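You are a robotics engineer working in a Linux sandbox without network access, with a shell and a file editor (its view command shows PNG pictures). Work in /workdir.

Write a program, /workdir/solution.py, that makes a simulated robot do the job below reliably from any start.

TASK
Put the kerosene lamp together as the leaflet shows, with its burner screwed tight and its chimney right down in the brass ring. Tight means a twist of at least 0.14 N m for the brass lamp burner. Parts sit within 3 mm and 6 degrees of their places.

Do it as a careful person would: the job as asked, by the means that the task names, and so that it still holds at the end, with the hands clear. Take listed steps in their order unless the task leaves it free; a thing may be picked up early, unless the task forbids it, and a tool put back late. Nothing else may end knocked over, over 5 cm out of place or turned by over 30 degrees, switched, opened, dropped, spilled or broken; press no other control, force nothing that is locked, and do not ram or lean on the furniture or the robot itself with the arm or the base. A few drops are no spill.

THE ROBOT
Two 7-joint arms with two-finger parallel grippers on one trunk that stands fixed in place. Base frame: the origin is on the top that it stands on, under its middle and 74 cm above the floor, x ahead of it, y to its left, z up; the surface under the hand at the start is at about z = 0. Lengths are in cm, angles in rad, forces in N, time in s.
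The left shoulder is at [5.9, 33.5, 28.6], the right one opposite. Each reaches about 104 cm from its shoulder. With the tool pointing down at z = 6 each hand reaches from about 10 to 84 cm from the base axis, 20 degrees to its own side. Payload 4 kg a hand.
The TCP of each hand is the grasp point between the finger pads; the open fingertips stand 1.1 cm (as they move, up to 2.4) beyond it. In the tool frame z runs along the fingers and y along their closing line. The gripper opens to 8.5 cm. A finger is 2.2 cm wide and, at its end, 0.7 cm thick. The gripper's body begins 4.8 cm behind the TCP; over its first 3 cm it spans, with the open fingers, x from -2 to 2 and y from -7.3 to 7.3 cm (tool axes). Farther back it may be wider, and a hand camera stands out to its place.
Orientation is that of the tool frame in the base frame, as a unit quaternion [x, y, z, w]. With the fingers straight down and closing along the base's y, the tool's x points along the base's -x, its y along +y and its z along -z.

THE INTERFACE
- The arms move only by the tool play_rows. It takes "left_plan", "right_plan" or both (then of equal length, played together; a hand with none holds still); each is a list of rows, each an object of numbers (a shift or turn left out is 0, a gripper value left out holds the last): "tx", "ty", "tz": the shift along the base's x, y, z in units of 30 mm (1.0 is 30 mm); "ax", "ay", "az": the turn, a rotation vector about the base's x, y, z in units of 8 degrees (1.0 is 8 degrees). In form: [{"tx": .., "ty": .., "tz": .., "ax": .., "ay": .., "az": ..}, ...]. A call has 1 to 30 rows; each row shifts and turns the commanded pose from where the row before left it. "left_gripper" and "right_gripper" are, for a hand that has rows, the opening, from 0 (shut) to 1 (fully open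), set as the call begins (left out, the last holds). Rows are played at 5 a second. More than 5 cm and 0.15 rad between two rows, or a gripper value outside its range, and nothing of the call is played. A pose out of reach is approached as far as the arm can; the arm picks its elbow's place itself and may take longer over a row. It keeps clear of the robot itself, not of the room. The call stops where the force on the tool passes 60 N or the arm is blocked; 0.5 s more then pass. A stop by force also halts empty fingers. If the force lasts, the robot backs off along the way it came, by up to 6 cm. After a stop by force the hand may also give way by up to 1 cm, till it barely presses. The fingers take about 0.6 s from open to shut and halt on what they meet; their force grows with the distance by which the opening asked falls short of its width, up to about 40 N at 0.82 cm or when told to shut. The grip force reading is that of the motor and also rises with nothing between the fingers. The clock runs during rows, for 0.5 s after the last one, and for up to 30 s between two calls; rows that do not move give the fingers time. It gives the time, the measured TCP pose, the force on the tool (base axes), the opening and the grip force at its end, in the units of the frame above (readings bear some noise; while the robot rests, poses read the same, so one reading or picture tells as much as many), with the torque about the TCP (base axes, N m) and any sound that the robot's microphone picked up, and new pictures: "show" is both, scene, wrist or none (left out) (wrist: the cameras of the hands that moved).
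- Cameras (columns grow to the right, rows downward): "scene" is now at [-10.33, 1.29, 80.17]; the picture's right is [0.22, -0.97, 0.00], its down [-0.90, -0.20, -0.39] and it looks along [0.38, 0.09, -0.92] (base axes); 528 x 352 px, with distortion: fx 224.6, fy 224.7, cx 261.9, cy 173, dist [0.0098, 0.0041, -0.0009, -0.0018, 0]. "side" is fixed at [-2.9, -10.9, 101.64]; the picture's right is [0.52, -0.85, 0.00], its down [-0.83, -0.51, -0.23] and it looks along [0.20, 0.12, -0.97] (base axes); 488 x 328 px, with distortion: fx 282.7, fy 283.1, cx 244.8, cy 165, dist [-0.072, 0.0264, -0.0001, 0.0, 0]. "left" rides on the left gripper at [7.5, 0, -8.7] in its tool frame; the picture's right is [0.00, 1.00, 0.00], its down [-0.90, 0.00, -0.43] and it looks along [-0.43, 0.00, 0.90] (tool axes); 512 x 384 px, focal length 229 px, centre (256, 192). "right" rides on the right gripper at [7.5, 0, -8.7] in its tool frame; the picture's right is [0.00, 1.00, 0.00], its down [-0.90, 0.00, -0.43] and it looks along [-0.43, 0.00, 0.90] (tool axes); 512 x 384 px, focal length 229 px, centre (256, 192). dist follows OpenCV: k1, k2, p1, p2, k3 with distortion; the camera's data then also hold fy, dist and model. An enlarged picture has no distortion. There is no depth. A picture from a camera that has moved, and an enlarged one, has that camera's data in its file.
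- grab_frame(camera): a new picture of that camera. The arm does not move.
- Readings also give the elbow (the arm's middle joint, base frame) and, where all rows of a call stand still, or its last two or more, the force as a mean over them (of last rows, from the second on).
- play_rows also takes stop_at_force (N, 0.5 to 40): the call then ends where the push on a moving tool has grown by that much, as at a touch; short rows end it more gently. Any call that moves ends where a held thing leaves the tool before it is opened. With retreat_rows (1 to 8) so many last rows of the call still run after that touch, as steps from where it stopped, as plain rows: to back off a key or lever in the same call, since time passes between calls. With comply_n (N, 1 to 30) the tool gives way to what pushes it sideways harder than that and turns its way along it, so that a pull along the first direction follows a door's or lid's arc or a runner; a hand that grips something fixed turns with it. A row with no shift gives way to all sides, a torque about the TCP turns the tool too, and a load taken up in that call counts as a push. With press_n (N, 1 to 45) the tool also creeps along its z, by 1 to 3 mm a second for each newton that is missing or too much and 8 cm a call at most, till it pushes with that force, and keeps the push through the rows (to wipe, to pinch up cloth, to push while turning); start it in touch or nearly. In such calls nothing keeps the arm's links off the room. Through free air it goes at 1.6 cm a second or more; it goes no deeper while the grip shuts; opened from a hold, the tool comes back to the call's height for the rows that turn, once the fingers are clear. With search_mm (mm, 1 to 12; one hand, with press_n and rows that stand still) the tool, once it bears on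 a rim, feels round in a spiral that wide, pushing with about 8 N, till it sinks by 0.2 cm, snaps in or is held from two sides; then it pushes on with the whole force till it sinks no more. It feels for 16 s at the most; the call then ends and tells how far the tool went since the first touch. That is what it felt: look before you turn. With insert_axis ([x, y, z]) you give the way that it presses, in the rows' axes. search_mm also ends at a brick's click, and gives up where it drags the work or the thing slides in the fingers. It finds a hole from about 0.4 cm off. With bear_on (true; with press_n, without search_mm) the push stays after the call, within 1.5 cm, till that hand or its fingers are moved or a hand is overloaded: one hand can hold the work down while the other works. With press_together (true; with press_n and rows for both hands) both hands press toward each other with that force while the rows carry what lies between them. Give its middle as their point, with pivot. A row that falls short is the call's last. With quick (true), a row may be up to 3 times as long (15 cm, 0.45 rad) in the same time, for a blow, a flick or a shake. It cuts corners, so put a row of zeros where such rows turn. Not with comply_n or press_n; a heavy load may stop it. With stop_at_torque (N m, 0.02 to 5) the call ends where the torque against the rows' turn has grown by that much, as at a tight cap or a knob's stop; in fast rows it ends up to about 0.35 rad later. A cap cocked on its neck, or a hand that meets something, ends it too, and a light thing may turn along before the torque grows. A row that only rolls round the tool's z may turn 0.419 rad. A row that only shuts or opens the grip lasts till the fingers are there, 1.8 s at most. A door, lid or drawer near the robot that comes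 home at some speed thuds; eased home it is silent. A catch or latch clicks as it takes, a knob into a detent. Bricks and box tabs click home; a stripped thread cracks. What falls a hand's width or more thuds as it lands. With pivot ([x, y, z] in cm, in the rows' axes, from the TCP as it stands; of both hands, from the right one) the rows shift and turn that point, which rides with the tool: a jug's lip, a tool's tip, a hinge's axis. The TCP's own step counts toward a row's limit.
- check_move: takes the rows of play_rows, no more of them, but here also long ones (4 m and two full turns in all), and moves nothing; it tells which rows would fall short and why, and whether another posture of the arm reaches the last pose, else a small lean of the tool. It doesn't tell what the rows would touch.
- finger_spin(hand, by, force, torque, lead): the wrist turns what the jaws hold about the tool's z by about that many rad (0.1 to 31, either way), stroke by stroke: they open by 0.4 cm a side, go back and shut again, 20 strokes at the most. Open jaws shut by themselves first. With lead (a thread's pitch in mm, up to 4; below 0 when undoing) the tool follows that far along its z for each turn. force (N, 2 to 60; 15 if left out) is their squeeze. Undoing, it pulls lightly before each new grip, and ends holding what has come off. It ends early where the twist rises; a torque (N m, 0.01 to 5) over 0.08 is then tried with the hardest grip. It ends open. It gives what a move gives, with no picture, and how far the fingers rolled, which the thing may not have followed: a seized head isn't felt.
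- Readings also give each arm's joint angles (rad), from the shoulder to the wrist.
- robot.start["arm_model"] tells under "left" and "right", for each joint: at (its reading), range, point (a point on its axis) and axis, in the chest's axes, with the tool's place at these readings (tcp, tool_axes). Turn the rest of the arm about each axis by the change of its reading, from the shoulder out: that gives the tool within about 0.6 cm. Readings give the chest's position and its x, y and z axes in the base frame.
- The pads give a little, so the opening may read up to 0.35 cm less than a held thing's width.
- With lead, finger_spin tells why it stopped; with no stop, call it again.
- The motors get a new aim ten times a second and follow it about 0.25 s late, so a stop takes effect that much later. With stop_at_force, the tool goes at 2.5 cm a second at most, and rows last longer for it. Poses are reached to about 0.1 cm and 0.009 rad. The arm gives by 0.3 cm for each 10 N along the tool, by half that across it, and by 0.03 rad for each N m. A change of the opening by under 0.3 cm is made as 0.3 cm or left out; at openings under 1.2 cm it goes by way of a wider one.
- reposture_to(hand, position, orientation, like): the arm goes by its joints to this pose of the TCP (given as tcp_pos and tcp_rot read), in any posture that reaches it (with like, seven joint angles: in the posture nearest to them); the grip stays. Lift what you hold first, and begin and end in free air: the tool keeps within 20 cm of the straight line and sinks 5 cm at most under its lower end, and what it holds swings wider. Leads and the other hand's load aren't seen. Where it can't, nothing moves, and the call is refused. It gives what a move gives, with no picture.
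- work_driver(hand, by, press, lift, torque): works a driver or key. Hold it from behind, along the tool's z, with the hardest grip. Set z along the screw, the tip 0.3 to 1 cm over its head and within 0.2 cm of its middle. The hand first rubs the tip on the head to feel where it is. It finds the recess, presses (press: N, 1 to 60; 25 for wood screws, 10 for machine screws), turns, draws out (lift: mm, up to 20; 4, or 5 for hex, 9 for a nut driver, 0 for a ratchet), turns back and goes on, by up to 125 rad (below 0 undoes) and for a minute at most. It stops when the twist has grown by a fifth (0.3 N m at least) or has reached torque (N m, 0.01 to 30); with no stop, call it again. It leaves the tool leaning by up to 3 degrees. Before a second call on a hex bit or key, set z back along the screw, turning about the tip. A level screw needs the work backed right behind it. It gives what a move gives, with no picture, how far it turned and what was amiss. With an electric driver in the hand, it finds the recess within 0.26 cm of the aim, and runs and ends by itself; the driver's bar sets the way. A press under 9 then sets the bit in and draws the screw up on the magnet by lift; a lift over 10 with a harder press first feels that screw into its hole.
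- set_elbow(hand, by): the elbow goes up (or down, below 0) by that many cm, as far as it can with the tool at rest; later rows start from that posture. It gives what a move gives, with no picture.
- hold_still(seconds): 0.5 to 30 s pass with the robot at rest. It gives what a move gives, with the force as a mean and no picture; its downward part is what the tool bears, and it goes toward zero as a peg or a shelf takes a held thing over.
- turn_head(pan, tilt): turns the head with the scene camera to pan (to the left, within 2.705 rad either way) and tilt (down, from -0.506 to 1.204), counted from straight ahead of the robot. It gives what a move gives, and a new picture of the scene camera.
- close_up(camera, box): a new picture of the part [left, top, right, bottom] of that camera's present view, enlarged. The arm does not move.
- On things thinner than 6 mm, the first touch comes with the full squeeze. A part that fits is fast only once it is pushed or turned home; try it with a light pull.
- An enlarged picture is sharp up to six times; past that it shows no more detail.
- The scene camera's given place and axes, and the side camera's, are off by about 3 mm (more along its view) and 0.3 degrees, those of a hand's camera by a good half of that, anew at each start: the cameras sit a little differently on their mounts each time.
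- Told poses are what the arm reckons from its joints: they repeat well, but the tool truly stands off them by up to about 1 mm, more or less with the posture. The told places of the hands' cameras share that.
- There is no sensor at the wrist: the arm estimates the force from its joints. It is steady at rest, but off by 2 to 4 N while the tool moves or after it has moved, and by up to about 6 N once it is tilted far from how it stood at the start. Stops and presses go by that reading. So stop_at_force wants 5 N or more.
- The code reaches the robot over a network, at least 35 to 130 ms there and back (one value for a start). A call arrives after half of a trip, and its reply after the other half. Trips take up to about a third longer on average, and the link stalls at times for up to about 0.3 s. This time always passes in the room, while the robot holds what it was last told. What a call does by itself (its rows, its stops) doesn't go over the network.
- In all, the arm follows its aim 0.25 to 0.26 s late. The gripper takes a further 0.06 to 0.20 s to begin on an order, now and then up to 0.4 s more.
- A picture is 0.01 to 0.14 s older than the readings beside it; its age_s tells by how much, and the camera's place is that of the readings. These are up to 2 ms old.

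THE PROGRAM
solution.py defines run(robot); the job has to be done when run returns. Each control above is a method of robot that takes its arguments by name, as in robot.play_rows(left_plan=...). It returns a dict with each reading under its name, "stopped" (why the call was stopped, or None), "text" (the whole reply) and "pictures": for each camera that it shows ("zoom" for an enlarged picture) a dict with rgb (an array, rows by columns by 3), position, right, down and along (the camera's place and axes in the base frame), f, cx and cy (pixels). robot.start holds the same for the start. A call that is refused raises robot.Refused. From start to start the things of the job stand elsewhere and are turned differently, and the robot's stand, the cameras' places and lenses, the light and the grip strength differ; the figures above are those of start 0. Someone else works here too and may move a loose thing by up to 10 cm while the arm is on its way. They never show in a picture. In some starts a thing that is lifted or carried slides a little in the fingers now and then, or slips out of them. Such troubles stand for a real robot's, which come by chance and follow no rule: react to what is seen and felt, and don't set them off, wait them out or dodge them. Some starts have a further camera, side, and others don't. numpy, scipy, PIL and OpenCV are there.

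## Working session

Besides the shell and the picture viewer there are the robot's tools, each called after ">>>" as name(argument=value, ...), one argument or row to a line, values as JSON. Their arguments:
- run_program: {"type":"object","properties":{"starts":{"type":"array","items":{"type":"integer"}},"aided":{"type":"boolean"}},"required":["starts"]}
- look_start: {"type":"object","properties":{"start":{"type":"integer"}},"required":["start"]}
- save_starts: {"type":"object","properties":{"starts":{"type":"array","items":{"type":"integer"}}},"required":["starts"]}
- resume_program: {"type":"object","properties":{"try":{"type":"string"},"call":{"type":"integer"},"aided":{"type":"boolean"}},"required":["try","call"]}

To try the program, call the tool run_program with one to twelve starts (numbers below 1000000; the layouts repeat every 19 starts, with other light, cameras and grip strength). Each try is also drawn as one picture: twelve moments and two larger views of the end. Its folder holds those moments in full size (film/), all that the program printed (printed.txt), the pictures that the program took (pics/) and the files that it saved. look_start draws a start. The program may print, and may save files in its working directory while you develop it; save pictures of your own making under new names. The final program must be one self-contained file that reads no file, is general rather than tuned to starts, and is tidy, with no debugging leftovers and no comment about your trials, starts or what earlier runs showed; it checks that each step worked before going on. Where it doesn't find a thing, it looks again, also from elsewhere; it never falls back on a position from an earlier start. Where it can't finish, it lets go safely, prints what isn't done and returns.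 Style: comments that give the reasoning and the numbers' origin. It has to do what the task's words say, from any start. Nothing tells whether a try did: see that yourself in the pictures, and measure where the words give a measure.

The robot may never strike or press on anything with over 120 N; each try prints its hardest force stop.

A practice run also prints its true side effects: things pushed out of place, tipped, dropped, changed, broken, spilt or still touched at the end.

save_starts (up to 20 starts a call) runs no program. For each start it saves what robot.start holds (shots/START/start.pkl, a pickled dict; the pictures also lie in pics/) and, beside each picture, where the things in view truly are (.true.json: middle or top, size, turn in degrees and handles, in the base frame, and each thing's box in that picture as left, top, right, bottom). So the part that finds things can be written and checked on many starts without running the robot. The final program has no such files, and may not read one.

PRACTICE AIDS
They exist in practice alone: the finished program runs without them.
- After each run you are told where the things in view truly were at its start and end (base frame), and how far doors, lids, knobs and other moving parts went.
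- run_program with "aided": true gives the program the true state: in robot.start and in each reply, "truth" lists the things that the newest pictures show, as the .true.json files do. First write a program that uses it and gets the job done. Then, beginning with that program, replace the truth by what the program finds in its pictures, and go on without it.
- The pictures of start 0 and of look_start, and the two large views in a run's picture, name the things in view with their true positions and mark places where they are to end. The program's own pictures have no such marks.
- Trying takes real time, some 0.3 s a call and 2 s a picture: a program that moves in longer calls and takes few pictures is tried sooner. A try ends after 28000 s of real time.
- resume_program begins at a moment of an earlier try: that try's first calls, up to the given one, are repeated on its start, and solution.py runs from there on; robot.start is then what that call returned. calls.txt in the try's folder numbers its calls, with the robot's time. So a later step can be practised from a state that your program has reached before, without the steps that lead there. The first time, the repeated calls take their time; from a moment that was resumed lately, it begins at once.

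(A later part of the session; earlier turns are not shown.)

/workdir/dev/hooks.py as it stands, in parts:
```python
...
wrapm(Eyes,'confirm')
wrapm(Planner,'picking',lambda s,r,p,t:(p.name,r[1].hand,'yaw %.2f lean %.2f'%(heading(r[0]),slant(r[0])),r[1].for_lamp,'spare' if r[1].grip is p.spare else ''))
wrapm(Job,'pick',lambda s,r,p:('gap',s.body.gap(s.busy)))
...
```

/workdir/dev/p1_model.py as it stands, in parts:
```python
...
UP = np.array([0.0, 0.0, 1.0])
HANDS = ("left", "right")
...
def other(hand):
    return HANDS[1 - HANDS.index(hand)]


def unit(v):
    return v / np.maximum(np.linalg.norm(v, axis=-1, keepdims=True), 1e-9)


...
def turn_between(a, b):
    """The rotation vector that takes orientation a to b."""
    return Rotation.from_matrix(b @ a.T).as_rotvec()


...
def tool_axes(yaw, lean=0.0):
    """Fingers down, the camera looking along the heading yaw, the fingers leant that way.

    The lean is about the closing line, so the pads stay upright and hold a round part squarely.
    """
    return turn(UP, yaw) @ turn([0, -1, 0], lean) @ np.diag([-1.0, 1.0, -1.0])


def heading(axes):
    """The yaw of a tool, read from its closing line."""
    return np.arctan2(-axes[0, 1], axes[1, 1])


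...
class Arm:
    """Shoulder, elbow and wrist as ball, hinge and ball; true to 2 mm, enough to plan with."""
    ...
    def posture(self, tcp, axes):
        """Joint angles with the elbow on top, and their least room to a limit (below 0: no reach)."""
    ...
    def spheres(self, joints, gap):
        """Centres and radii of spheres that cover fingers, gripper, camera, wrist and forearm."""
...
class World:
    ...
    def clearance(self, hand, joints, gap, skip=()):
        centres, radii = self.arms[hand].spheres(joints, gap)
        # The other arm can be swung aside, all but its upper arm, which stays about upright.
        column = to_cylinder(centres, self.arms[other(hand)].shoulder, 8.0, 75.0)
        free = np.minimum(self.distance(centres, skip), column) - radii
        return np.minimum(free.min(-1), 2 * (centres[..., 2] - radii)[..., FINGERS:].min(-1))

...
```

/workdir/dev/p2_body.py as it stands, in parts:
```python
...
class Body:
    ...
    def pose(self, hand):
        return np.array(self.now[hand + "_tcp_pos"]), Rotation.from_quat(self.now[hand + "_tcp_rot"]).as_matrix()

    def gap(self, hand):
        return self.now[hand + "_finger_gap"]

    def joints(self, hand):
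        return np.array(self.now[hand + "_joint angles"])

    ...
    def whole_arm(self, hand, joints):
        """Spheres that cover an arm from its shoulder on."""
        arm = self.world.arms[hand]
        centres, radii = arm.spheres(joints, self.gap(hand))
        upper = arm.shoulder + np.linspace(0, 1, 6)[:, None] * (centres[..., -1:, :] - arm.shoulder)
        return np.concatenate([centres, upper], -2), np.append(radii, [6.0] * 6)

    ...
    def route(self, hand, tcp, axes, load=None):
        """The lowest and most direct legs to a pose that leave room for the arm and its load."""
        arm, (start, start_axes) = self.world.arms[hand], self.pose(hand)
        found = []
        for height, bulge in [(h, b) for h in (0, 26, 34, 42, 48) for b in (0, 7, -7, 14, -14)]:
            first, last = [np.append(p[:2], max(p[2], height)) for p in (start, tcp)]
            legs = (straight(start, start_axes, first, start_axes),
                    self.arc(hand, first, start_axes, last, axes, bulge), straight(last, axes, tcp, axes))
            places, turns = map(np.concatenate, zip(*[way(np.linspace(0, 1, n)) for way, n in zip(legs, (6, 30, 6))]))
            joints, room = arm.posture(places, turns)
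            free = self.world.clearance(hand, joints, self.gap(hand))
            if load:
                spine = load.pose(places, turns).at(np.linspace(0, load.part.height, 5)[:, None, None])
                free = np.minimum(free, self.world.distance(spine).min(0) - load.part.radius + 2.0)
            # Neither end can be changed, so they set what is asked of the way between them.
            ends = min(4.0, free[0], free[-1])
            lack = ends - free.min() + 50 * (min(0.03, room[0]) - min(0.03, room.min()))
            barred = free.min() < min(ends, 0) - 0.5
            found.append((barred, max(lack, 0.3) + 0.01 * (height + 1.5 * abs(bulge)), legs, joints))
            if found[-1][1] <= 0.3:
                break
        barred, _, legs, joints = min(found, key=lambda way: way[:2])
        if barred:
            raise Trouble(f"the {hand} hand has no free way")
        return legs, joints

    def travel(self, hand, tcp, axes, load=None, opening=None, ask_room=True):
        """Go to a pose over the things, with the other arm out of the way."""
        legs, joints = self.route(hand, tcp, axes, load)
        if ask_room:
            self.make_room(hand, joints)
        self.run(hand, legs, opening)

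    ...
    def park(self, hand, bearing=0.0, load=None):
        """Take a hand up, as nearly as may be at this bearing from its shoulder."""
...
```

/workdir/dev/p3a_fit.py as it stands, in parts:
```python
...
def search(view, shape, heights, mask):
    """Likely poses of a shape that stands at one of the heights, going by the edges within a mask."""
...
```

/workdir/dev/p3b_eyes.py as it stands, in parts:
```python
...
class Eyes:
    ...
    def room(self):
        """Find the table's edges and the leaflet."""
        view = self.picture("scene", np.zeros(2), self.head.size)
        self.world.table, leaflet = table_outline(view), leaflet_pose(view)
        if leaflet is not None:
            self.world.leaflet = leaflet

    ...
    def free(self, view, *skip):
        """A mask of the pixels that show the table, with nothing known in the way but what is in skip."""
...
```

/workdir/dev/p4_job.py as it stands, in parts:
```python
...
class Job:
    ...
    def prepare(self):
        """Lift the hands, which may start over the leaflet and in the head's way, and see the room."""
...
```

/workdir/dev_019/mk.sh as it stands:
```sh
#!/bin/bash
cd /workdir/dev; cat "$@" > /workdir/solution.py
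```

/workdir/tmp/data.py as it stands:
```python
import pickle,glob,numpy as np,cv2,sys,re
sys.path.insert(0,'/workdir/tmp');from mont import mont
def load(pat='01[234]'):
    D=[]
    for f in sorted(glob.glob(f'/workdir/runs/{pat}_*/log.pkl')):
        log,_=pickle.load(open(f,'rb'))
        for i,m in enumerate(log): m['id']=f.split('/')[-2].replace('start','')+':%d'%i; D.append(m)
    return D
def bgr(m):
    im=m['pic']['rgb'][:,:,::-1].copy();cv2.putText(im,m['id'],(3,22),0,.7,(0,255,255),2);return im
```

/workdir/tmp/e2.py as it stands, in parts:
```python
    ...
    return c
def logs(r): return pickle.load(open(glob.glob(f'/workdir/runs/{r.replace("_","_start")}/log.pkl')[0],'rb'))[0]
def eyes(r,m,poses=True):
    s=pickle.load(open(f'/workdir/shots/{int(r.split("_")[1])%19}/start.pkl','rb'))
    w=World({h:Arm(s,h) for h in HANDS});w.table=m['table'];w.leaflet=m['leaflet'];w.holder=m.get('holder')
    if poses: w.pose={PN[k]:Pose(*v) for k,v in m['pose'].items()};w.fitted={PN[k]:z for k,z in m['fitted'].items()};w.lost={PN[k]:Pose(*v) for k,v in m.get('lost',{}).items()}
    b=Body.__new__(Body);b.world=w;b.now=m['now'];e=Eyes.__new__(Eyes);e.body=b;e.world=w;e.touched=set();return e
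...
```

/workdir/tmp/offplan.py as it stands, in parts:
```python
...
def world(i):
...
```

View /workdir/runs/020_start19/film.png

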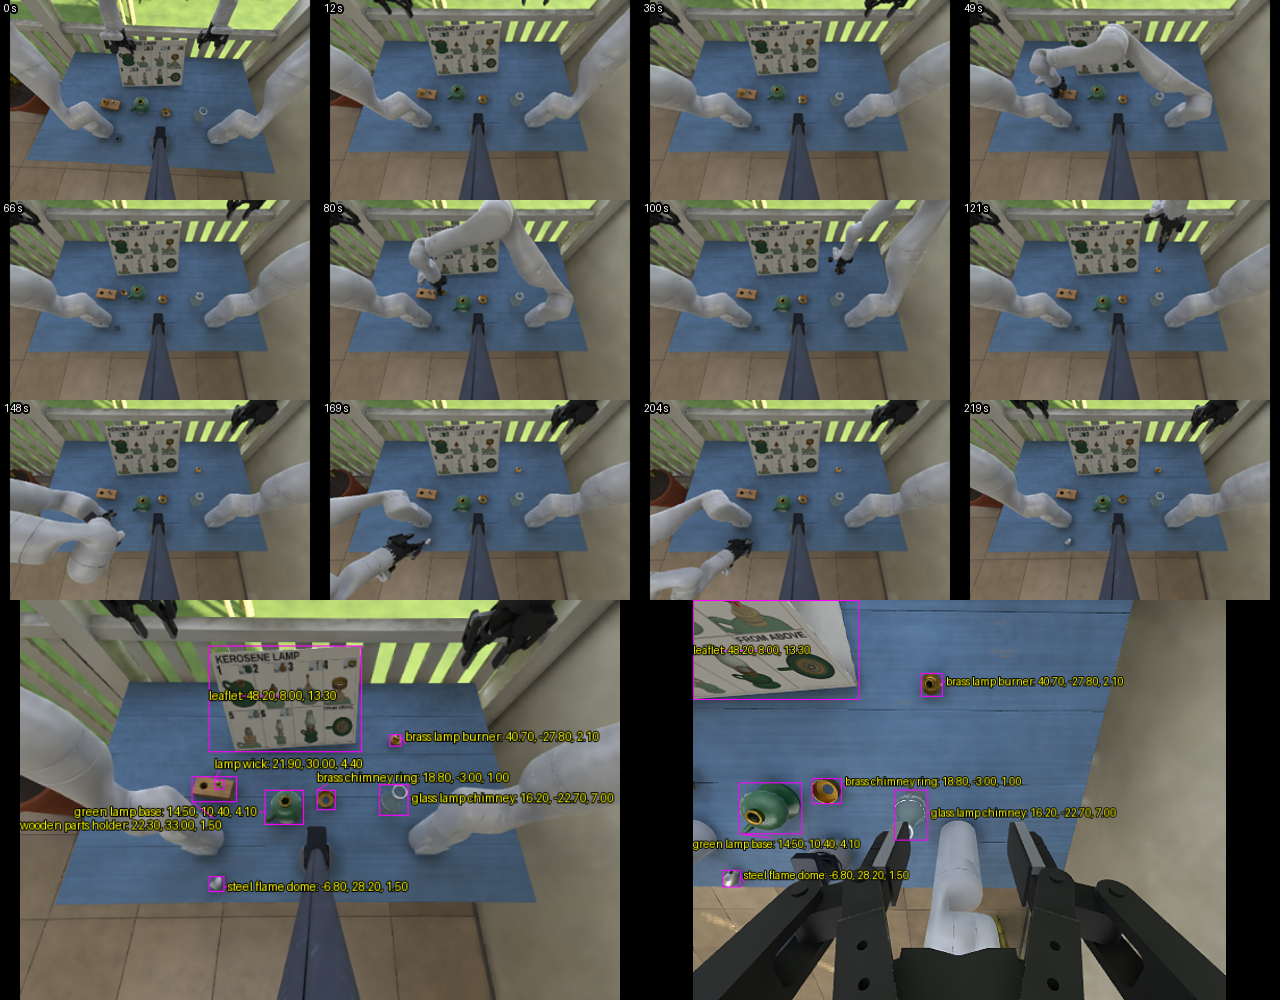

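```bash
cd /workdir; grep -h "picking\|TROUBLE" runs/015_start19/trace.txt runs/01[67]_start{19,38,0}/trace.txt 2>/dev/null| cut -c1-160; grep -m6 -B1 -A2 "would meet" runs/006_start18/printed.txt | cut -c1-500 | head -30; cat dev/collect.py | head -20; ls runs | sed 's/_start/ /' | awk '{a[$1]=a[$1]" "$2} END{for(k in a) print k,a[k]}' | sort
```

```text
 23  27.9 p13    picking -> ('burner', 'right', 'yaw -1.83 lean -0.18', True)
 96 167.3 p30    picking -> ('wick', 'right', 'yaw -2.36 lean 0.00', True)
112 192.2 p36    picking -> ('ring', 'left', 'yaw 1.57 lean 0.00', True)
123 216.8 p40     TROUBLE in confirm the base isn't where it was
146 224.7 p61     TROUBLE in confirm the base isn't where it was
169 232.7 p82     TROUBLE in confirm the base isn't where it was
192 240.7 p103    TROUBLE in confirm the base isn't where it was
215 248.8 p124    TROUBLE in confirm the base isn't where it was
238 256.5 p145    TROUBLE in confirm the base isn't where it was
261 264.4 p166    TROUBLE in confirm the base isn't where it was
284 272.3 p187    TROUBLE in confirm the base isn't where it was
307 280.1 p208    TROUBLE in confirm the base isn't where it was
330 288.1 p229    TROUBLE in confirm the base isn't where it was
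353 296.2 p250    TROUBLE in confirm the base isn't where it was
376 304.4 p271    TROUBLE in confirm the base isn't where it was
 23  25.4 p13    picking -> ('burner', 'right', 'yaw -1.31 lean -0.18', True)
 96 159.0 p31    picking -> ('wick', 'right', 'yaw -2.62 lean 0.00', True)
113 183.9 p37    picking -> ('ring', 'left', 'yaw 1.57 lean 0.00', True)
129 217.3 p42    picking -> ('dome', 'right', 'yaw 1.05 lean 0.18', True)
149 263.5 p48    picking -> ('chimney', 'left', 'yaw -2.88 lean 0.09', True)
 22  22.8 p13    picking -> ('ring', 'left', 'yaw 1.83 lean 0.00', True)
 31  39.8 p15    TROUBLE in pick the left hand stopped on its way: stopped: the held thing left the tool
 35  47.1 p16    picking -> ('ring', 'right', 'yaw 1.83 lean 0.00', True)
 51  72.4 p21    picking -> ('chimney', 'left', 'yaw -2.88 lean 0.09', True)
 62  92.6 p23    TROUBLE in pick the left hand stopped on its way: stopped: the held thing left the tool
 67 102.4 p24    picking -> ('chimney', 'left', 'yaw -2.09 lean 0.09', True)
 right t 156.6 p [24.98 12.52 10.18] z [-0.002  0.001 -1.   ] x [-0.892 -0.453  0.001] F [-1.3, -4.0, 20.3] T [-0.31, 0.0, -0.04] gap 3.64 26.1 q [1.826, 0.953, 1.203, 1.663, -0.948, 1.22, -3.067] stop None
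   >> right hand out of reach, approached as far as the arm can: row 1 (row 1: the arm would meet the robot's body; short by 0.0 cm and 0.035 rad)
   truth [('p base', [26.0, 13.8, 4.1], -128.0, 0), ('burner', [24.9, 12.5, 9.6], -78.0, 0)]
 right t 157.4 p [24.98 12.52 10.18] z [-0.002  0.001 -1.   ] x [-0.892 -0.453  0.001] F [-1.1, -3.8, 20.0] T [-0.32, -0.01, -0.03] gap 3.64 26.7 q [1.826, 0.953, 1.203, 1.663, -0.948, 1.218, -3.067] stop None
   >> right hand out of reach, approached as far as the arm can: row 1 (row 1: the arm would meet the robot's body; short by 0.0 cm and 0.07 rad)
   truth [('p base', [26.0, 13.8, 4.1], -128.0, 0), ('burner', [24.9, 12.5, 9.6], -78.0, 0)]
 right t 158.2 p [24.98 12.52 10.18] z [-0.002  0.001 -1.   ] x [-0.892 -0.453  0.001] F [-1.3, -3.8, 20.1] T [-0.31, -0.03, -0.03] gap 3.64 27.0 q [1.826, 0.953, 1.203, 1.665, -0.948, 1.218, -3.067] stop None
   >> right hand out of reach, approached as far as the arm can: row 1 (row 1: the arm would meet the robot's body; short by 0.0 cm and 0.07 rad)
   truth [('p base', [26.0, 13.8, 4.1], -128.0, 0), ('burner', [24.9, 12.5, 9.6], -78.0, 0)]
 right t 159.0 p [24.98 12.52 10.17] z [-0.002  0.001 -1.   ] x [-0.892 -0.453  0.001] F [-1.3, -3.9, 20.0] T [-0.31, -0.02, -0.02] gap 3.64 27.0 q [1.826, 0.953, 1.203, 1.665, -0.948, 1.218, -3.067] stop None
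   >> right hand out of reach, approached as far as the arm can: row 1 (row 1: the arm would meet the robot's body; short by 0.0 cm and 0.07 rad)
   truth [('p base', [26.0, 13.8, 4.1], -128.0, 0), ('burner', [24.9, 12.5, 9.6], -78.0, 0)]
 right t 159.8 p [24.98 12.52 10.17] z [-0.001  0.004 -1.   ] x [-0.892 -0.453 -0.001] F [-1.2, -4.0, 20.0] T [-0.3, -0.04, -0.03] gap 3.64 26.7 q [1.826, 0.953, 1.203, 1.665, -0.948, 1.218, -3.067] stop None
   >> right hand out of reach, approached as far as the arm can: row 1 (row 1: the arm would meet the robot's body; short by 0.0 cm and 0.07 rad)
   truth [('p base', [26.0, 13.8, 4.1], -128.0, 0), ('burner', [24.9, 12.5, 9.6], -78.0, 0)]
[-0.31, -0.05, -0.03]

# ======== development only: drop every part and photograph it where it comes to rest
import zlib
def collect(self):
    robot=self.body.robot;body,world,eyes=self.body,self.world,self.eyes
    rng=np.random.default_rng(zlib.crc32(repr(robot.start['right_joint angles']+list(robot.start['pictures']['scene']['position'])).encode())+SEED)
    self.persist(self.prepare, lambda: self.world.leaflet is not None, "room")
    self.survey(ORDER)
    for part in [ORDER[i] for i in rng.permutation(5)]:
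        try:
            self.tried=[];self.pick(part);hand=self.load.hand
            tcp,axes=body.pose(hand)
            near=part in (BURNER,WICK) and rng.random()<.6
            tilt=rng.uniform(0,.35) if near else rng.uniform(.2,.6)
            shift=np.r_[rng.normal(0,1.2 if near else 3,2),-3 if near else 0]
            body.move(hand,tcp+shift,axes=turn(axes[:,1],tilt*rng.choice([-1,1]))@axes)
            where=self.load.pose(*body.pose(hand)).foot*[1,1,0];v=np.r_[rng.normal(0,.2 if near else 1.0,2),0]
            body.play(hand,[(v,np.zeros(3))]*3,part.opening);self.load=None
            world.lost[part]=Pose(where,UP)
            self.withdraw();body.park(hand)
002  0
003  5
004  18
005  18
006  18
007  18
008  18
009  18
010  18
011  13
012  13
013  0 10 17 3
014  0 1 12 14 16 18 2 4 6 7 8 9
015  19 20 21 22 23 24 25 26 27 28 29 30
016  31 32 33 34 35 36 37 38 39 40 41 44
017  0 1 10 12 2 3 4 5 6 7 8 9
018  19 20 21 23 24 26 27 28 32 33 34 37
019  45 46 47 48 49 50 51 52 53 54 55 56
020  19 20 21 23 24 26 27 28 32 33 34 37
```

```bash
cd /workdir; sed -i 's/shoulder, 8.0, 75.0/shoulder, 6.5, 75.0/' dev/p1_model.py; cat > dev/e7.py <<'E'

def run(robot):
    import pickle,re
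    job=Job(robot);b=job.body;w=job.world;job.prepare();out=[]
    for hand in ('right','left'):
        o=other(hand);S=w.arms[o].shoulder;sg=np.sign(S[1])
        b.travel(hand,np.array([24,5*sg,32.]),tool_axes(sg*1.0),opening=5.4)
        tcp,axes=b.pose(hand)
        for bearing in (-0.6,-1.2,-1.8):
          for z in (4,18):
            for yaw in (0.3,1.0,1.7,2.4,-0.5,-1.3):
              for lean in ((0,.2) if hand=='right' else (0.1,)):
                u=np.array([np.cos(bearing),sg*np.sin(bearing),0]);ax=tool_axes(sg*yaw,lean)
                P=[S*[1,1,0]+u*r+UP*z for r in (20,5)]
                rows=[dict(zip(("tx","ty","tz","ax","ay","az"),map(float,[*s/3,*t/np.radians(8)]))) for s,t in ((P[0]-tcp,turn_between(axes,ax)),(P[1]-P[0],np.zeros(3)))]
                try: r=robot.check_move(**{hand+'_plan':rows})
                except robot.Refused as e: print('refused',e);continue
                out.append(dict(hand=hand,P=P,ax=ax,text=r['text'],bearing=bearing,z=z,yaw=yaw,lean=lean,oj=b.joints(o),gap=b.gap(hand)))
                if len(out)<4: print({k:v for k,v in r.items() if k!='pictures'})
        b.park(hand)
    pickle.dump((out,robot.start['arm_model'],robot.start['chest position']),open('cm.pkl','wb'))
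E
dev/mk.sh p1_model.py p2_body.py p3a_fit.py p3b_eyes.py p4_job.py e7.py
```

```text
(no output)
```

>>> run_program(
  starts=[19],
  aided=true,
)

```text
start 19: the program ran to its end; ended at 85 s after 127 calls; force stops 0; side effects: none; picture: runs/021_start19/film.png
truly, at the start (base frame, cm): green lamp base middle [21.5, 14.2, 4.1], turned -50.0 degrees; lamp wick middle [21.9, 30.0, 4.4], turned -98.0 degrees; brass chimney ring middle [18.8, -3.0, 1.0], turned -40.0 degrees; steel flame dome middle [0.7, 24.2, 1.6], turned -175.0 degrees; glass lamp chimney middle [16.2, -22.7, 7.0], turned 48.0 degrees; brass lamp burner middle [22.7, 36.0, 4.4], turned -98.0 degrees; leaflet middle [48.2, 8.0, 13.3], turned -86.0 degrees; wooden parts holder middle [22.3, 33.0, 1.5], turned -98.0 degrees
truly, at the end (base frame, cm): green lamp base middle [21.5, 14.2, 4.1], turned -50.0 degrees; lamp wick middle [21.9, 30.0, 4.4], turned -98.0 degrees; brass chimney ring middle [18.8, -3.0, 1.0], turned -40.0 degrees; steel flame dome middle [0.7, 24.2, 1.6], turned -175.0 degrees; glass lamp chimney middle [16.2, -22.7, 7.0], turned 48.0 degrees; brass lamp burner middle [22.7, 36.0, 4.4], turned -98.0 degrees; leaflet middle [48.2, 8.0, 13.3], turned -86.0 degrees; wooden parts holder middle [22.3, 33.0, 1.5], turned -98.0 degrees
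ase', 'centre': [21.5, 14.2, 4.1], 'size': [13.0, 9.6, 8.2], 'yaw': -50.0, 'tilt': 0, 'foot_top_z': [0.0, 8.2]}, {'name': 'lamp wick', 'centre': [21.9, 30.0, 4.4], 'size': [1.4, 1.4, 7.6], 'yaw': -98.0, 'tilt': 0, 'foot_top_z': [0.6, 8.2]}, {'name': 'brass chimney ring', 'centre': [18.8, -3.0, 1.0], 'size': [5.8, 5.8, 1.9], 'yaw': -40.0, 'tilt': 0, 'foot_top_z': [0.0, 1.9]}, {'name': 'steel flame dome', 'centre': [0.7, 24.2, 1.6], 'size': [3.2, 3.2, 3.2], 'yaw': -175.0, 'tilt': 0, 'foot_top_z': [0.0, 3.2]}, {'name': 'glass lamp chimney', 'centre': [16.2, -22.7, 7.0], 'size': [6.9, 6.7, 14.0], 'yaw': 48.0, 'tilt': 0, 'foot_top_z': [0.0, 14.0]}, {'name': 'brass lamp burner', 'centre': [22.7, 36.0, 4.4], 'size': [3.8, 3.8, 4.1], 'yaw': -98.0, 'tilt': 0, 'foot_top_z': [2.3, 6.4]}, {'name': 'leaflet', 'centre': [48.2, 8.0, 13.3], 'size': [42.0, 19.3, 26.5], 'yaw': -86.0, 'tilt': 0, 'foot_top_z': [0.0, 26.5]}, {'name': 'wooden parts holder', 'centre': [22.3, 33.0, 1.5], 'size': [12.0, 6.0, 3.0], 'yaw': -98.0, 'tilt': 0, 'foot_top_z': [0.0, 3.0]}]}
{'stopped': None, 'text': "right hand would fall short: row 2 (row 2: the arm would meet the robot's body; short by 7.5 cm and 0.0 rad; no clear posture reaches the last pose from here)", 'right hand would fall short': "row 2 (row 2: the arm would meet the robot's body; short by 7.5 cm and 0.0 rad; no clear posture reaches the last pose from here)", 'truth': [{'name': 'green lamp base', 'centre': [21.5, 14.2, 4.1], 'size': [13.0, 9.6, 8.2], 'yaw': -50.0, 'tilt': 0, 'foot_top_z': [0.0, 8.2]}, {'name': 'lamp wick', 'centre': [21.9, 30.0, 4.4], 'size': [1.4, 1.4, 7.6], 'yaw': -98.0, 'tilt': 0, 'foot_top_z': [0.6, 8.2]}, {'name': 'brass chimney ring', 'centre': [18.8, -3.0, 1.0], 'size': [5.8, 5.8, 1.9], 'yaw': -40.0, 'tilt': 0, 'foot_top_z':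 [0.0, 1.9]}, {'name': 'steel flame dome', 'centre': [0.7, 24.2, 1.6], 'size': [3.2, 3.2, 3.2], 'yaw': -175.0, 'tilt': 0, 'foot_top_z': [0.0, 3.2]}, {'name': 'glass lamp chimney', 'centre': [16.2, -22.7, 7.0], 'size': [6.9, 6.7, 14.0], 'yaw': 48.0, 'tilt': 0, 'foot_top_z': [0.0, 14.0]}, {'name': 'brass lamp burner', 'centre': [22.7, 36.0, 4.4], 'size': [3.8, 3.8, 4.1], 'yaw': -98.0, 'tilt': 0, 'foot_top_z': [2.3, 6.4]}, {'name': 'leaflet', 'centre': [48.2, 8.0, 13.3], 'size': [42.0, 19.3, 26.5], 'yaw': -86.0, 'tilt': 0, 'foot_top_z': [0.0, 26.5]}, {'name': 'wooden parts holder', 'centre': [22.3, 33.0, 1.5], 'size': [12.0, 6.0, 3.0], 'yaw': -98.0, 'tilt': 0, 'foot_top_z': [0.0, 3.0]}]}
```

```bash
cd /workdir/tmp; cat > cm.py <<'E'
from e2 import *
out,model,chest=pickle.load(open('../runs/021_start19/cm.pkl','rb'))
s={'arm_model':model,'chest position':chest};arms={h:Arm(s,h) for h in HANDS};R=[]
for o in out:
    t=o['text'];m=re.search(r'row (\d): ([^;]*); short by ([\d.]+) cm and ([\d.]+)',t)
    if not m: print(o['hand'],o['bearing'],o['z'],o['yaw'],o['lean'],t[:100]);continue
    p=o['P'][1]+unit(o['P'][0]-o['P'][1])*float(m[3]);a=arms[o['hand']];j,room=a.posture(p,o['ax']);c,r=a.spheres(j,o['gap']);S=arms[other(o['hand'])].shoulder
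    d=np.linalg.norm(c[:,:2]-S[:2],axis=1)-r;k=d.argmin()
    print(o['hand'],o['bearing'],o['z'],o['yaw'],o['lean'],'row',m[1],m[2][-18:],'tcp %.1f'%np.linalg.norm((p-S)[:2]),'col %.1f'%d[k],'sphere',k,'z %.0f'%c[k,2],'oj',o['oj'][:3])
E
python cm.py
```

```text
right -0.6 4 0.3 0 row 2 t the robot's body tcp 12.5 col 5.9 sphere 15 z 14 oj [-0.02  0.09 -0.02]
right -0.6 4 0.3 0.2 row 2 meet the other arm tcp 12.7 col 4.1 sphere 21 z 34 oj [-0.02  0.09 -0.02]
right -0.6 4 1.0 0 row 2 t the robot's body tcp 12.5 col 4.9 sphere 9 z 11 oj [-0.02  0.09 -0.02]
right -0.6 4 1.0 0.2 row 2 t the robot's body tcp 12.4 col 5.0 sphere 9 z 11 oj [-0.02  0.09 -0.02]
right -0.6 4 1.7 0 row 2 meet the other arm tcp 10.5 col 4.5 sphere 21 z 35 oj [-0.02  0.09 -0.02]
right -0.6 4 1.7 0.2 row 2 t the robot's body tcp 9.1 col 5.0 sphere 7 z 8 oj [-0.02  0.09 -0.02]
right -0.6 4 2.4 0 row 1 s at the shoulder) tcp 12.7 col 6.7 sphere 21 z 35 oj [-0.02  0.09 -0.02]
right -0.6 4 2.4 0.2 row 1 s at the shoulder) tcp 12.9 col 10.8 sphere 17 z 18 oj [-0.02  0.09 -0.02]
right -0.6 4 -0.5 0 row 2 t the robot's body tcp 15.4 col 4.7 sphere 15 z 14 oj [-0.02  0.09 -0.02]
right -0.6 4 -0.5 0.2 row 2 t the robot's body tcp 17.3 col 4.8 sphere 15 z 12 oj [-0.02  0.09 -0.02]
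right -0.6 4 -1.3 0 row 2 t the robot's body tcp 13.8 col 5.5 sphere 14 z 14 oj [-0.02  0.09 -0.02]
right -0.6 4 -1.3 0.2 row 2 t the robot's body tcp 15.4 col 5.4 sphere 21 z 34 oj [-0.02  0.09 -0.02]
right -0.6 18 0.3 0 row 2 meet the other arm tcp 13.1 col 6.4 sphere 15 z 28 oj [-0.02  0.09 -0.02]
right -0.6 18 0.3 0.2 row 2 meet the other arm tcp 14.4 col 5.6 sphere 21 z 48 oj [-0.02  0.09 -0.02]
right -0.6 18 1.0 0 row 2 meet the other arm tcp 12.7 col 5.1 sphere 9 z 25 oj [-0.02  0.09 -0.02]
right -0.6 18 1.0 0.2 row 2 meet the other arm tcp 12.7 col 5.3 sphere 9 z 25 oj [-0.02  0.09 -0.02]
right -0.6 18 1.7 0 row 2 meet the other arm tcp 11.1 col 5.1 sphere 21 z 49 oj [-0.02  0.09 -0.02]
right -0.6 18 1.7 0.2 row 2 meet the other arm tcp 9.3 col 5.2 sphere 7 z 22 oj [-0.02  0.09 -0.02]
right -0.6 18 2.4 0 row 1 s at the shoulder) tcp 10.7 col 4.7 sphere 21 z 49 oj [-0.02  0.09 -0.02]
right -0.6 18 2.4 0.2 row 1 s at the shoulder) tcp 10.3 col 8.2 sphere 17 z 32 oj [-0.02  0.09 -0.02]
right -0.6 18 -0.5 0 row 2 meet the other arm tcp 15.8 col 5.1 sphere 15 z 28 oj [-0.02  0.09 -0.02]
right -0.6 18 -0.5 0.2 row 2 meet the other arm tcp 17.5 col 5.0 sphere 15 z 26 oj [-0.02  0.09 -0.02]
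right -0.6 18 -1.3 0 row 2 meet the other arm tcp 13.1 col 4.9 sphere 14 z 28 oj [-0.02  0.09 -0.02]
right -0.6 18 -1.3 0.2 row 2 meet the other arm tcp 16.0 col 6.0 sphere 21 z 48 oj [-0.02  0.09 -0.02]
right -1.2 4 0.3 0 row 2 t the robot's body tcp 12.2 col 4.6 sphere 9 z 11 oj [-0.02  0.09 -0.02]
right -1.2 4 0.3 0.2 row 2 t the robot's body tcp 12.2 col 4.6 sphere 9 z 11 oj [-0.02  0.09 -0.02]
right -1.2 4 1.0 0 row 2 meet the other arm tcp 10.4 col 4.4 sphere 21 z 35 oj [-0.02  0.09 -0.02]
right -1.2 4 1.0 0.2 row 2 t the robot's body tcp 9.3 col 4.7 sphere 7 z 8 oj [-0.02  0.09 -0.02]
right -1.2 4 1.7 0 row 2 t the robot's body tcp 10.9 col 4.9 sphere 21 z 35 oj [-0.02  0.09 -0.02]
right -1.2 4 1.7 0.2 row 2 t the robot's body tcp 9.1 col 6.9 sphere 17 z 18 oj [-0.02  0.09 -0.02]
right -1.2 4 2.4 0 row 2 s at the shoulder) tcp 20.1 col 14.1 sphere 21 z 35 oj [-0.02  0.09 -0.02]
right -1.2 4 2.4 0.2 row 1 s at the shoulder) tcp 6.0 col 3.7 sphere 17 z 18 oj [-0.02  0.09 -0.02]
right -1.2 4 -0.5 0 row 2 t the robot's body tcp 13.4 col 5.1 sphere 15 z 14 oj [-0.02  0.09 -0.02]
right -1.2 4 -0.5 0.2 row 2 t the robot's body tcp 14.7 col 4.8 sphere 21 z 34 oj [-0.02  0.09 -0.02]
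right -1.2 4 -1.3 0 row 2 t the robot's body tcp 15.1 col 4.4 sphere 14 z 14 oj [-0.02  0.09 -0.02]
right -1.2 4 -1.3 0.2 row 2 t the robot's body tcp 17.0 col 4.5 sphere 14 z 12 oj [-0.02  0.09 -0.02]
right -1.2 18 0.3 0 row 2 meet the other arm tcp 13.2 col 5.6 sphere 9 z 25 oj [-0.02  0.09 -0.02]
right -1.2 18 0.3 0.2 row 2 meet the other arm tcp 13.2 col 5.6 sphere 9 z 25 oj [-0.02  0.09 -0.02]
right -1.2 18 1.0 0 row 2 meet the other arm tcp 11.8 col 5.7 sphere 9 z 25 oj [-0.02  0.09 -0.02]
right -1.2 18 1.0 0.2 row 2 meet the other arm tcp 10.0 col 5.3 sphere 7 z 22 oj [-0.02  0.09 -0.02]
right -1.2 18 1.7 0 row 2 meet the other arm tcp 12.4 col 6.4 sphere 21 z 49 oj [-0.02  0.09 -0.02]
right -1.2 18 1.7 0.2 row 2 meet the other arm tcp 10.4 col 8.2 sphere 17 z 32 oj [-0.02  0.09 -0.02]
right -1.2 18 2.4 0 row 2 s at the shoulder) tcp 20.1 col 14.1 sphere 21 z 49 oj [-0.02  0.09 -0.02]
right -1.2 18 2.4 0.2 row 2 s at the shoulder) tcp 19.2 col 16.3 sphere 6 z 22 oj [-0.02  0.09 -0.02]
right -1.2 18 -0.5 0 row 2 meet the other arm tcp 14.1 col 5.8 sphere 15 z 28 oj [-0.02  0.09 -0.02]
right -1.2 18 -0.5 0.2 row 2 meet the other arm tcp 16.3 col 6.3 sphere 21 z 48 oj [-0.02  0.09 -0.02]
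right -1.2 18 -1.3 0 row 2 meet the other arm tcp 16.5 col 5.8 sphere 14 z 28 oj [-0.02  0.09 -0.02]
right -1.2 18 -1.3 0.2 row 2 meet the other arm tcp 18.0 col 5.5 sphere 14 z 26 oj [-0.02  0.09 -0.02]
right -1.8 4 0.3 0 row 2 t the robot's body tcp 10.9 col 4.5 sphere 9 z 11 oj [-0.02  0.09 -0.02]
right -1.8 4 0.3 0.2 row 2 t the robot's body tcp 9.8 col 4.6 sphere 7 z 8 oj [-0.02  0.09 -0.02]
right -1.8 4 1.0 0 row 2 meet the other arm tcp 10.6 col 4.6 sphere 21 z 35 oj [-0.02  0.09 -0.02]
right -1.8 4 1.0 0.2 row 2 t the robot's body tcp 9.0 col 6.8 sphere 17 z 18 oj [-0.02  0.09 -0.02]
right -1.8 4 1.7 0 row 2 meet the other arm tcp 10.6 col 4.6 sphere 21 z 35 oj [-0.02  0.09 -0.02]
right -1.8 4 1.7 0.2 row 2 t the robot's body tcp 9.0 col 6.7 sphere 17 z 18 oj [-0.02  0.09 -0.02]
right -1.8 4 2.4 0 row 2 s at the shoulder) tcp 11.5 col 5.0 sphere 8 z 11 oj [-0.02  0.09 -0.02]
right -1.8 4 2.4 0.2 row 2 s at the shoulder) tcp 10.6 col 5.2 sphere 6 z 8 oj [-0.02  0.09 -0.02]
right -1.8 4 -0.5 0 row 2 t the robot's body tcp 12.0 col 4.7 sphere 9 z 11 oj [-0.02  0.09 -0.02]
right -1.8 4 -0.5 0.2 row 2 t the robot's body tcp 12.3 col 4.5 sphere 9 z 11 oj [-0.02  0.09 -0.02]
right -1.8 4 -1.3 0 row 2 meet the other arm tcp 13.7 col 4.1 sphere 15 z 14 oj [-0.02  0.09 -0.02]
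right -1.8 4 -1.3 0.2 row 2 meet the other arm tcp 16.0 col 5.0 sphere 21 z 34 oj [-0.02  0.09 -0.02]
right -1.8 18 0.3 0 row 2 meet the other arm tcp 12.0 col 5.5 sphere 9 z 25 oj [-0.02  0.09 -0.02]
right -1.8 18 0.3 0.2 row 2 meet the other arm tcp 10.5 col 5.2 sphere 7 z 22 oj [-0.02  0.09 -0.02]
right -1.8 18 1.0 0 row 2 meet the other arm tcp 12.4 col 6.4 sphere 21 z 49 oj [-0.02  0.09 -0.02]
right -1.8 18 1.0 0.2 row 2 meet the other arm tcp 10.4 col 8.1 sphere 17 z 32 oj [-0.02  0.09 -0.02]
right -1.8 18 1.7 0 row 2 meet the other arm tcp 12.4 col 6.4 sphere 21 z 49 oj [-0.02  0.09 -0.02]
right -1.8 18 1.7 0.2 row 2 meet the other arm tcp 10.5 col 8.2 sphere 17 z 32 oj [-0.02  0.09 -0.02]
right -1.8 18 2.4 0 row 2 s at the shoulder) tcp 12.5 col 5.9 sphere 8 z 25 oj [-0.02  0.09 -0.02]
right -1.8 18 2.4 0.2 row 2 s at the shoulder) tcp 11.0 col 5.6 sphere 6 z 22 oj [-0.02  0.09 -0.02]
right -1.8 18 -0.5 0 row 2 meet the other arm tcp 13.2 col 5.9 sphere 9 z 25 oj [-0.02  0.09 -0.02]
right -1.8 18 -0.5 0.2 row 2 meet the other arm tcp 13.4 col 5.6 sphere 9 z 25 oj [-0.02  0.09 -0.02]
right -1.8 18 -1.3 0 row 2 meet the other arm tcp 14.4 col 4.8 sphere 15 z 28 oj [-0.02  0.09 -0.02]
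right -1.8 18 -1.3 0.2 row 2 meet the other arm tcp 17.1 col 6.1 sphere 21 z 48 oj [-0.02  0.09 -0.02]
left -0.6 4 0.3 0.1 row 2 meet the other arm tcp 12.7 col 5.0 sphere 21 z 35 oj [-0.01  0.09 -0.01]
left -0.6 4 1.0 0.1 row 2 t the robot's body tcp 12.4 col 4.9 sphere 8 z 11 oj [-0.01  0.09 -0.01]
left -0.6 4 1.7 0.1 row 2 t the robot's body tcp 9.5 col 4.8 sphere 8 z 11 oj [-0.01  0.09 -0.01]
left -0.6 4 2.4 0.1 row 1 s at the shoulder) tcp 12.6 col 9.0 sphere 17 z 18 oj [-0.01  0.09 -0.01]
left -0.6 4 -0.5 0.1 row 2 t the robot's body tcp 16.4 col 4.8 sphere 14 z 13 oj [-0.01  0.09 -0.01]
left -0.6 4 -1.3 0.1 row 2 t the robot's body tcp 14.6 col 5.9 sphere 15 z 13 oj [-0.01  0.09 -0.01]
left -0.6 18 0.3 0.1 row 2 meet the other arm tcp 13.9 col 6.2 sphere 21 z 49 oj [-0.01  0.09 -0.01]
left -0.6 18 1.0 0.1 row 2 meet the other arm tcp 12.6 col 5.1 sphere 8 z 25 oj [-0.01  0.09 -0.01]
left -0.6 18 1.7 0.1 row 2 meet the other arm tcp 10.3 col 5.5 sphere 8 z 25 oj [-0.01  0.09 -0.01]
left -0.6 18 2.4 0.1 row 1 s at the shoulder) tcp 10.5 col 6.9 sphere 17 z 32 oj [-0.01  0.09 -0.01]
left -0.6 18 -0.5 0.1 row 2 meet the other arm tcp 16.7 col 5.1 sphere 14 z 27 oj [-0.01  0.09 -0.01]
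left -0.6 18 -1.3 0.1 row 2 meet the other arm tcp 13.8 col 5.2 sphere 15 z 27 oj [-0.01  0.09 -0.01]
left -1.2 4 0.3 0.1 row 2 t the robot's body tcp 12.2 col 4.6 sphere 8 z 11 oj [-0.01  0.09 -0.01]
left -1.2 4 1.0 0.1 row 2 t the robot's body tcp 9.7 col 4.5 sphere 8 z 11 oj [-0.01  0.09 -0.01]
left -1.2 4 1.7 0.1 row 2 t the robot's body tcp 10.0 col 6.4 sphere 17 z 18 oj [-0.01  0.09 -0.01]
left -1.2 4 2.4 0.1 row 1 s at the shoulder) tcp 5.5 col 1.8 sphere 17 z 18 oj [-0.01  0.09 -0.01]
left -1.2 4 -0.5 0.1 row 2 t the robot's body tcp 14.3 col 5.6 sphere 14 z 13 oj [-0.01  0.09 -0.01]
left -1.2 4 -1.3 0.1 row 2 t the robot's body tcp 16.0 col 4.4 sphere 15 z 13 oj [-0.01  0.09 -0.01]
left -1.2 18 0.3 0.1 row 2 meet the other arm tcp 13.2 col 5.6 sphere 8 z 25 oj [-0.01  0.09 -0.01]
left -1.2 18 1.0 0.1 row 2 meet the other arm tcp 11.1 col 5.7 sphere 8 z 25 oj [-0.01  0.09 -0.01]
left -1.2 18 1.7 0.1 row 2 meet the other arm tcp 11.3 col 7.7 sphere 17 z 32 oj [-0.01  0.09 -0.01]
left -1.2 18 2.4 0.1 row 2 s at the shoulder) tcp 19.9 col 16.2 sphere 17 z 32 oj [-0.01  0.09 -0.01]
left -1.2 18 -0.5 0.1 row 2 meet the other arm tcp 15.3 col 6.5 sphere 14 z 27 oj [-0.01  0.09 -0.01]
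left -1.2 18 -1.3 0.1 row 2 meet the other arm tcp 17.3 col 5.7 sphere 15 z 27 oj [-0.01  0.09 -0.01]
left -1.8 4 0.3 0.1 row 2 t the robot's body tcp 10.2 col 4.4 sphere 8 z 11 oj [-0.01  0.09 -0.01]
left -1.8 4 1.0 0.1 row 2 t the robot's body tcp 9.9 col 6.3 sphere 17 z 18 oj [-0.01  0.09 -0.01]
left -1.8 4 1.7 0.1 row 2 t the robot's body tcp 9.9 col 6.3 sphere 17 z 18 oj [-0.01  0.09 -0.01]
left -1.8 4 2.4 0.1 row 2 s at the shoulder) tcp 10.9 col 5.0 sphere 9 z 11 oj [-0.01  0.09 -0.01]
left -1.8 4 -0.5 0.1 row 2 t the robot's body tcp 12.3 col 4.7 sphere 8 z 11 oj [-0.01  0.09 -0.01]
left -1.8 4 -1.3 0.1 row 2 t the robot's body tcp 15.0 col 4.8 sphere 14 z 13 oj [-0.01  0.09 -0.01]
left -1.8 18 0.3 0.1 row 2 meet the other arm tcp 11.3 col 5.4 sphere 8 z 25 oj [-0.01  0.09 -0.01]
left -1.8 18 1.0 0.1 row 2 meet the other arm tcp 11.4 col 7.8 sphere 17 z 32 oj [-0.01  0.09 -0.01]
left -1.8 18 1.7 0.1 row 2 meet the other arm tcp 11.4 col 7.8 sphere 17 z 32 oj [-0.01  0.09 -0.01]
left -1.8 18 2.4 0.1 row 2 meet the other arm tcp 11.8 col 5.8 sphere 9 z 25 oj [-0.01  0.09 -0.01]
left -1.8 18 -0.5 0.1 row 2 meet the other arm tcp 13.4 col 5.8 sphere 8 z 25 oj [-0.01  0.09 -0.01]
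left -1.8 18 -1.3 0.1 row 2 meet the other arm tcp 15.9 col 5.6 sphere 14 z 27 oj [-0.01  0.09 -0.01]
```

```bash
cd /workdir/tmp; cat > cm2.py <<'E'
from e2 import *
for r,k,h in (('020_19',60,'right'),('018_26',112,'left'),('018_28',141,'right'),('018_32',97,'left'),('018_19',156,'right')):
    log,calls=pickle.load(open(f'/workdir/runs/{r.replace("_","_start")}/log.pkl','rb'));e=eyes(r,log[5]);now=calls[k-1][2];b=e.body;b.now=now;o=other(h)
    c,rad=b.whole_arm(h,b.joints(h));c2,r2=b.whole_arm(o,b.joints(o));D=np.linalg.norm(c[:,None]-c2,axis=-1)-rad[:,None]-r2;i,j=np.unravel_index(D.argmin(),D.shape)
    S=e.world.arms[o].shoulder;d=np.linalg.norm(c[:,:2]-S[:2],axis=1)-rad
    print(r,b.joints(h),b.joints(o),'pair',i,j,'%.1f'%D.min(),c[i],c2[j],'col %.1f'%d.min(),d.argmin(),'yaw %.2f'%heading(b.pose(h)[1]),b.pose(h)[0],now[o+'_elbow'])
E
python cm2.py
```

```text
020_19 [ 1.16  0.78 -0.9   1.44  0.8   1.16  1.87] [-0.29 -0.11  0.26  1.59  0.03  1.66 -0.04] pair 13 27 0.8 [ 2.04 23.49 27.41] [ 6.   32.99 28.57] col 6.7 13 yaw 0.93 [ 5.19 22.53 17.79] [1.61, 32.31, 70.4]
018_26 [ 1.23  0.85 -0.42  1.12  0.02  1.52 -0.77] [-0.09  0.09 -0.1   1.4   0.01  1.65 -0.  ] pair 21 29 -1.9 [ 15.08 -26.42  45.54] [  7.52 -33.13  45.33] col 5.2 21 yaw 2.35 [  5.8  -17.13  17.77] [9.7, -33.93, 70.49]
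018_28 [ 1.41  0.83 -0.11  1.07  0.54  1.14 -1.42] [-0.7  -0.1   0.09  1.59  0.01  1.65 -0.01] pair 21 29 -3.0 [12.43 27.47 46.77] [ 4.67 31.89 45.33] col 2.5 21 yaw -2.88 [24.84 30.91 18.72] [2.4, 30.62, 70.4]
018_32 [ 1.77  0.68  0.21  1.31 -0.15  1.15 -2.6 ] [ 0.04  0.09  0.04  1.41 -0.01  1.65  0.  ] pair 13 27 0.3 [  3.73 -23.33  28.42] [  6.   -33.    28.59] col 5.9 9 yaw -2.09 [  1.26 -22.35  17.73] [9.59, -33.4, 70.5]
018_19 [ 1.25  0.67 -0.86  1.85  1.51  0.96  1.24] [-0.31 -0.11  0.25  1.6   0.02  1.66 -0.04] pair 11 27 3.2 [ 1.41 22.64 24.26] [ 6.   32.99 28.57] col 4.7 1 yaw 1.05 [ 5.49 24.84 19.23] [1.6, 32.21, 70.4]
```

```bash
cd /workdir; python - <<'E'
p='/workdir/dev/p2_body.py';s=open(p).read()
s=s.replace('''            # Neither end can be changed, so they set what is asked of the way between them.
            ends = min(4.0, free[0], free[-1])
            lack = ends - free.min() + 50 * (min(0.03, room[0]) - min(0.03, room.min()))
            barred = free.min() < min(ends, 0) - 0.5
''','''            # Neither end can be changed, so the room that is asked for grows from theirs to 4 cm.
            asked = np.minimum(*(free[end] + 0.2 * np.linalg.norm(places - places[end], axis=1) for end in (0, -1)))
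            lack = (np.minimum(asked, 4.0) - free).max() + 50 * (min(0.03, room[0]) - min(0.03, room.min()))
            barred = free.min() < min(free[0], free[-1], 0) - 0.5
''')
open(p,'w').write(s)
E
dev/mk.sh p1_model.py p2_body.py p3a_fit.py p3b_eyes.py p4_job.py hooks.py; python -c "import solution"
```

```text
(no output)
```

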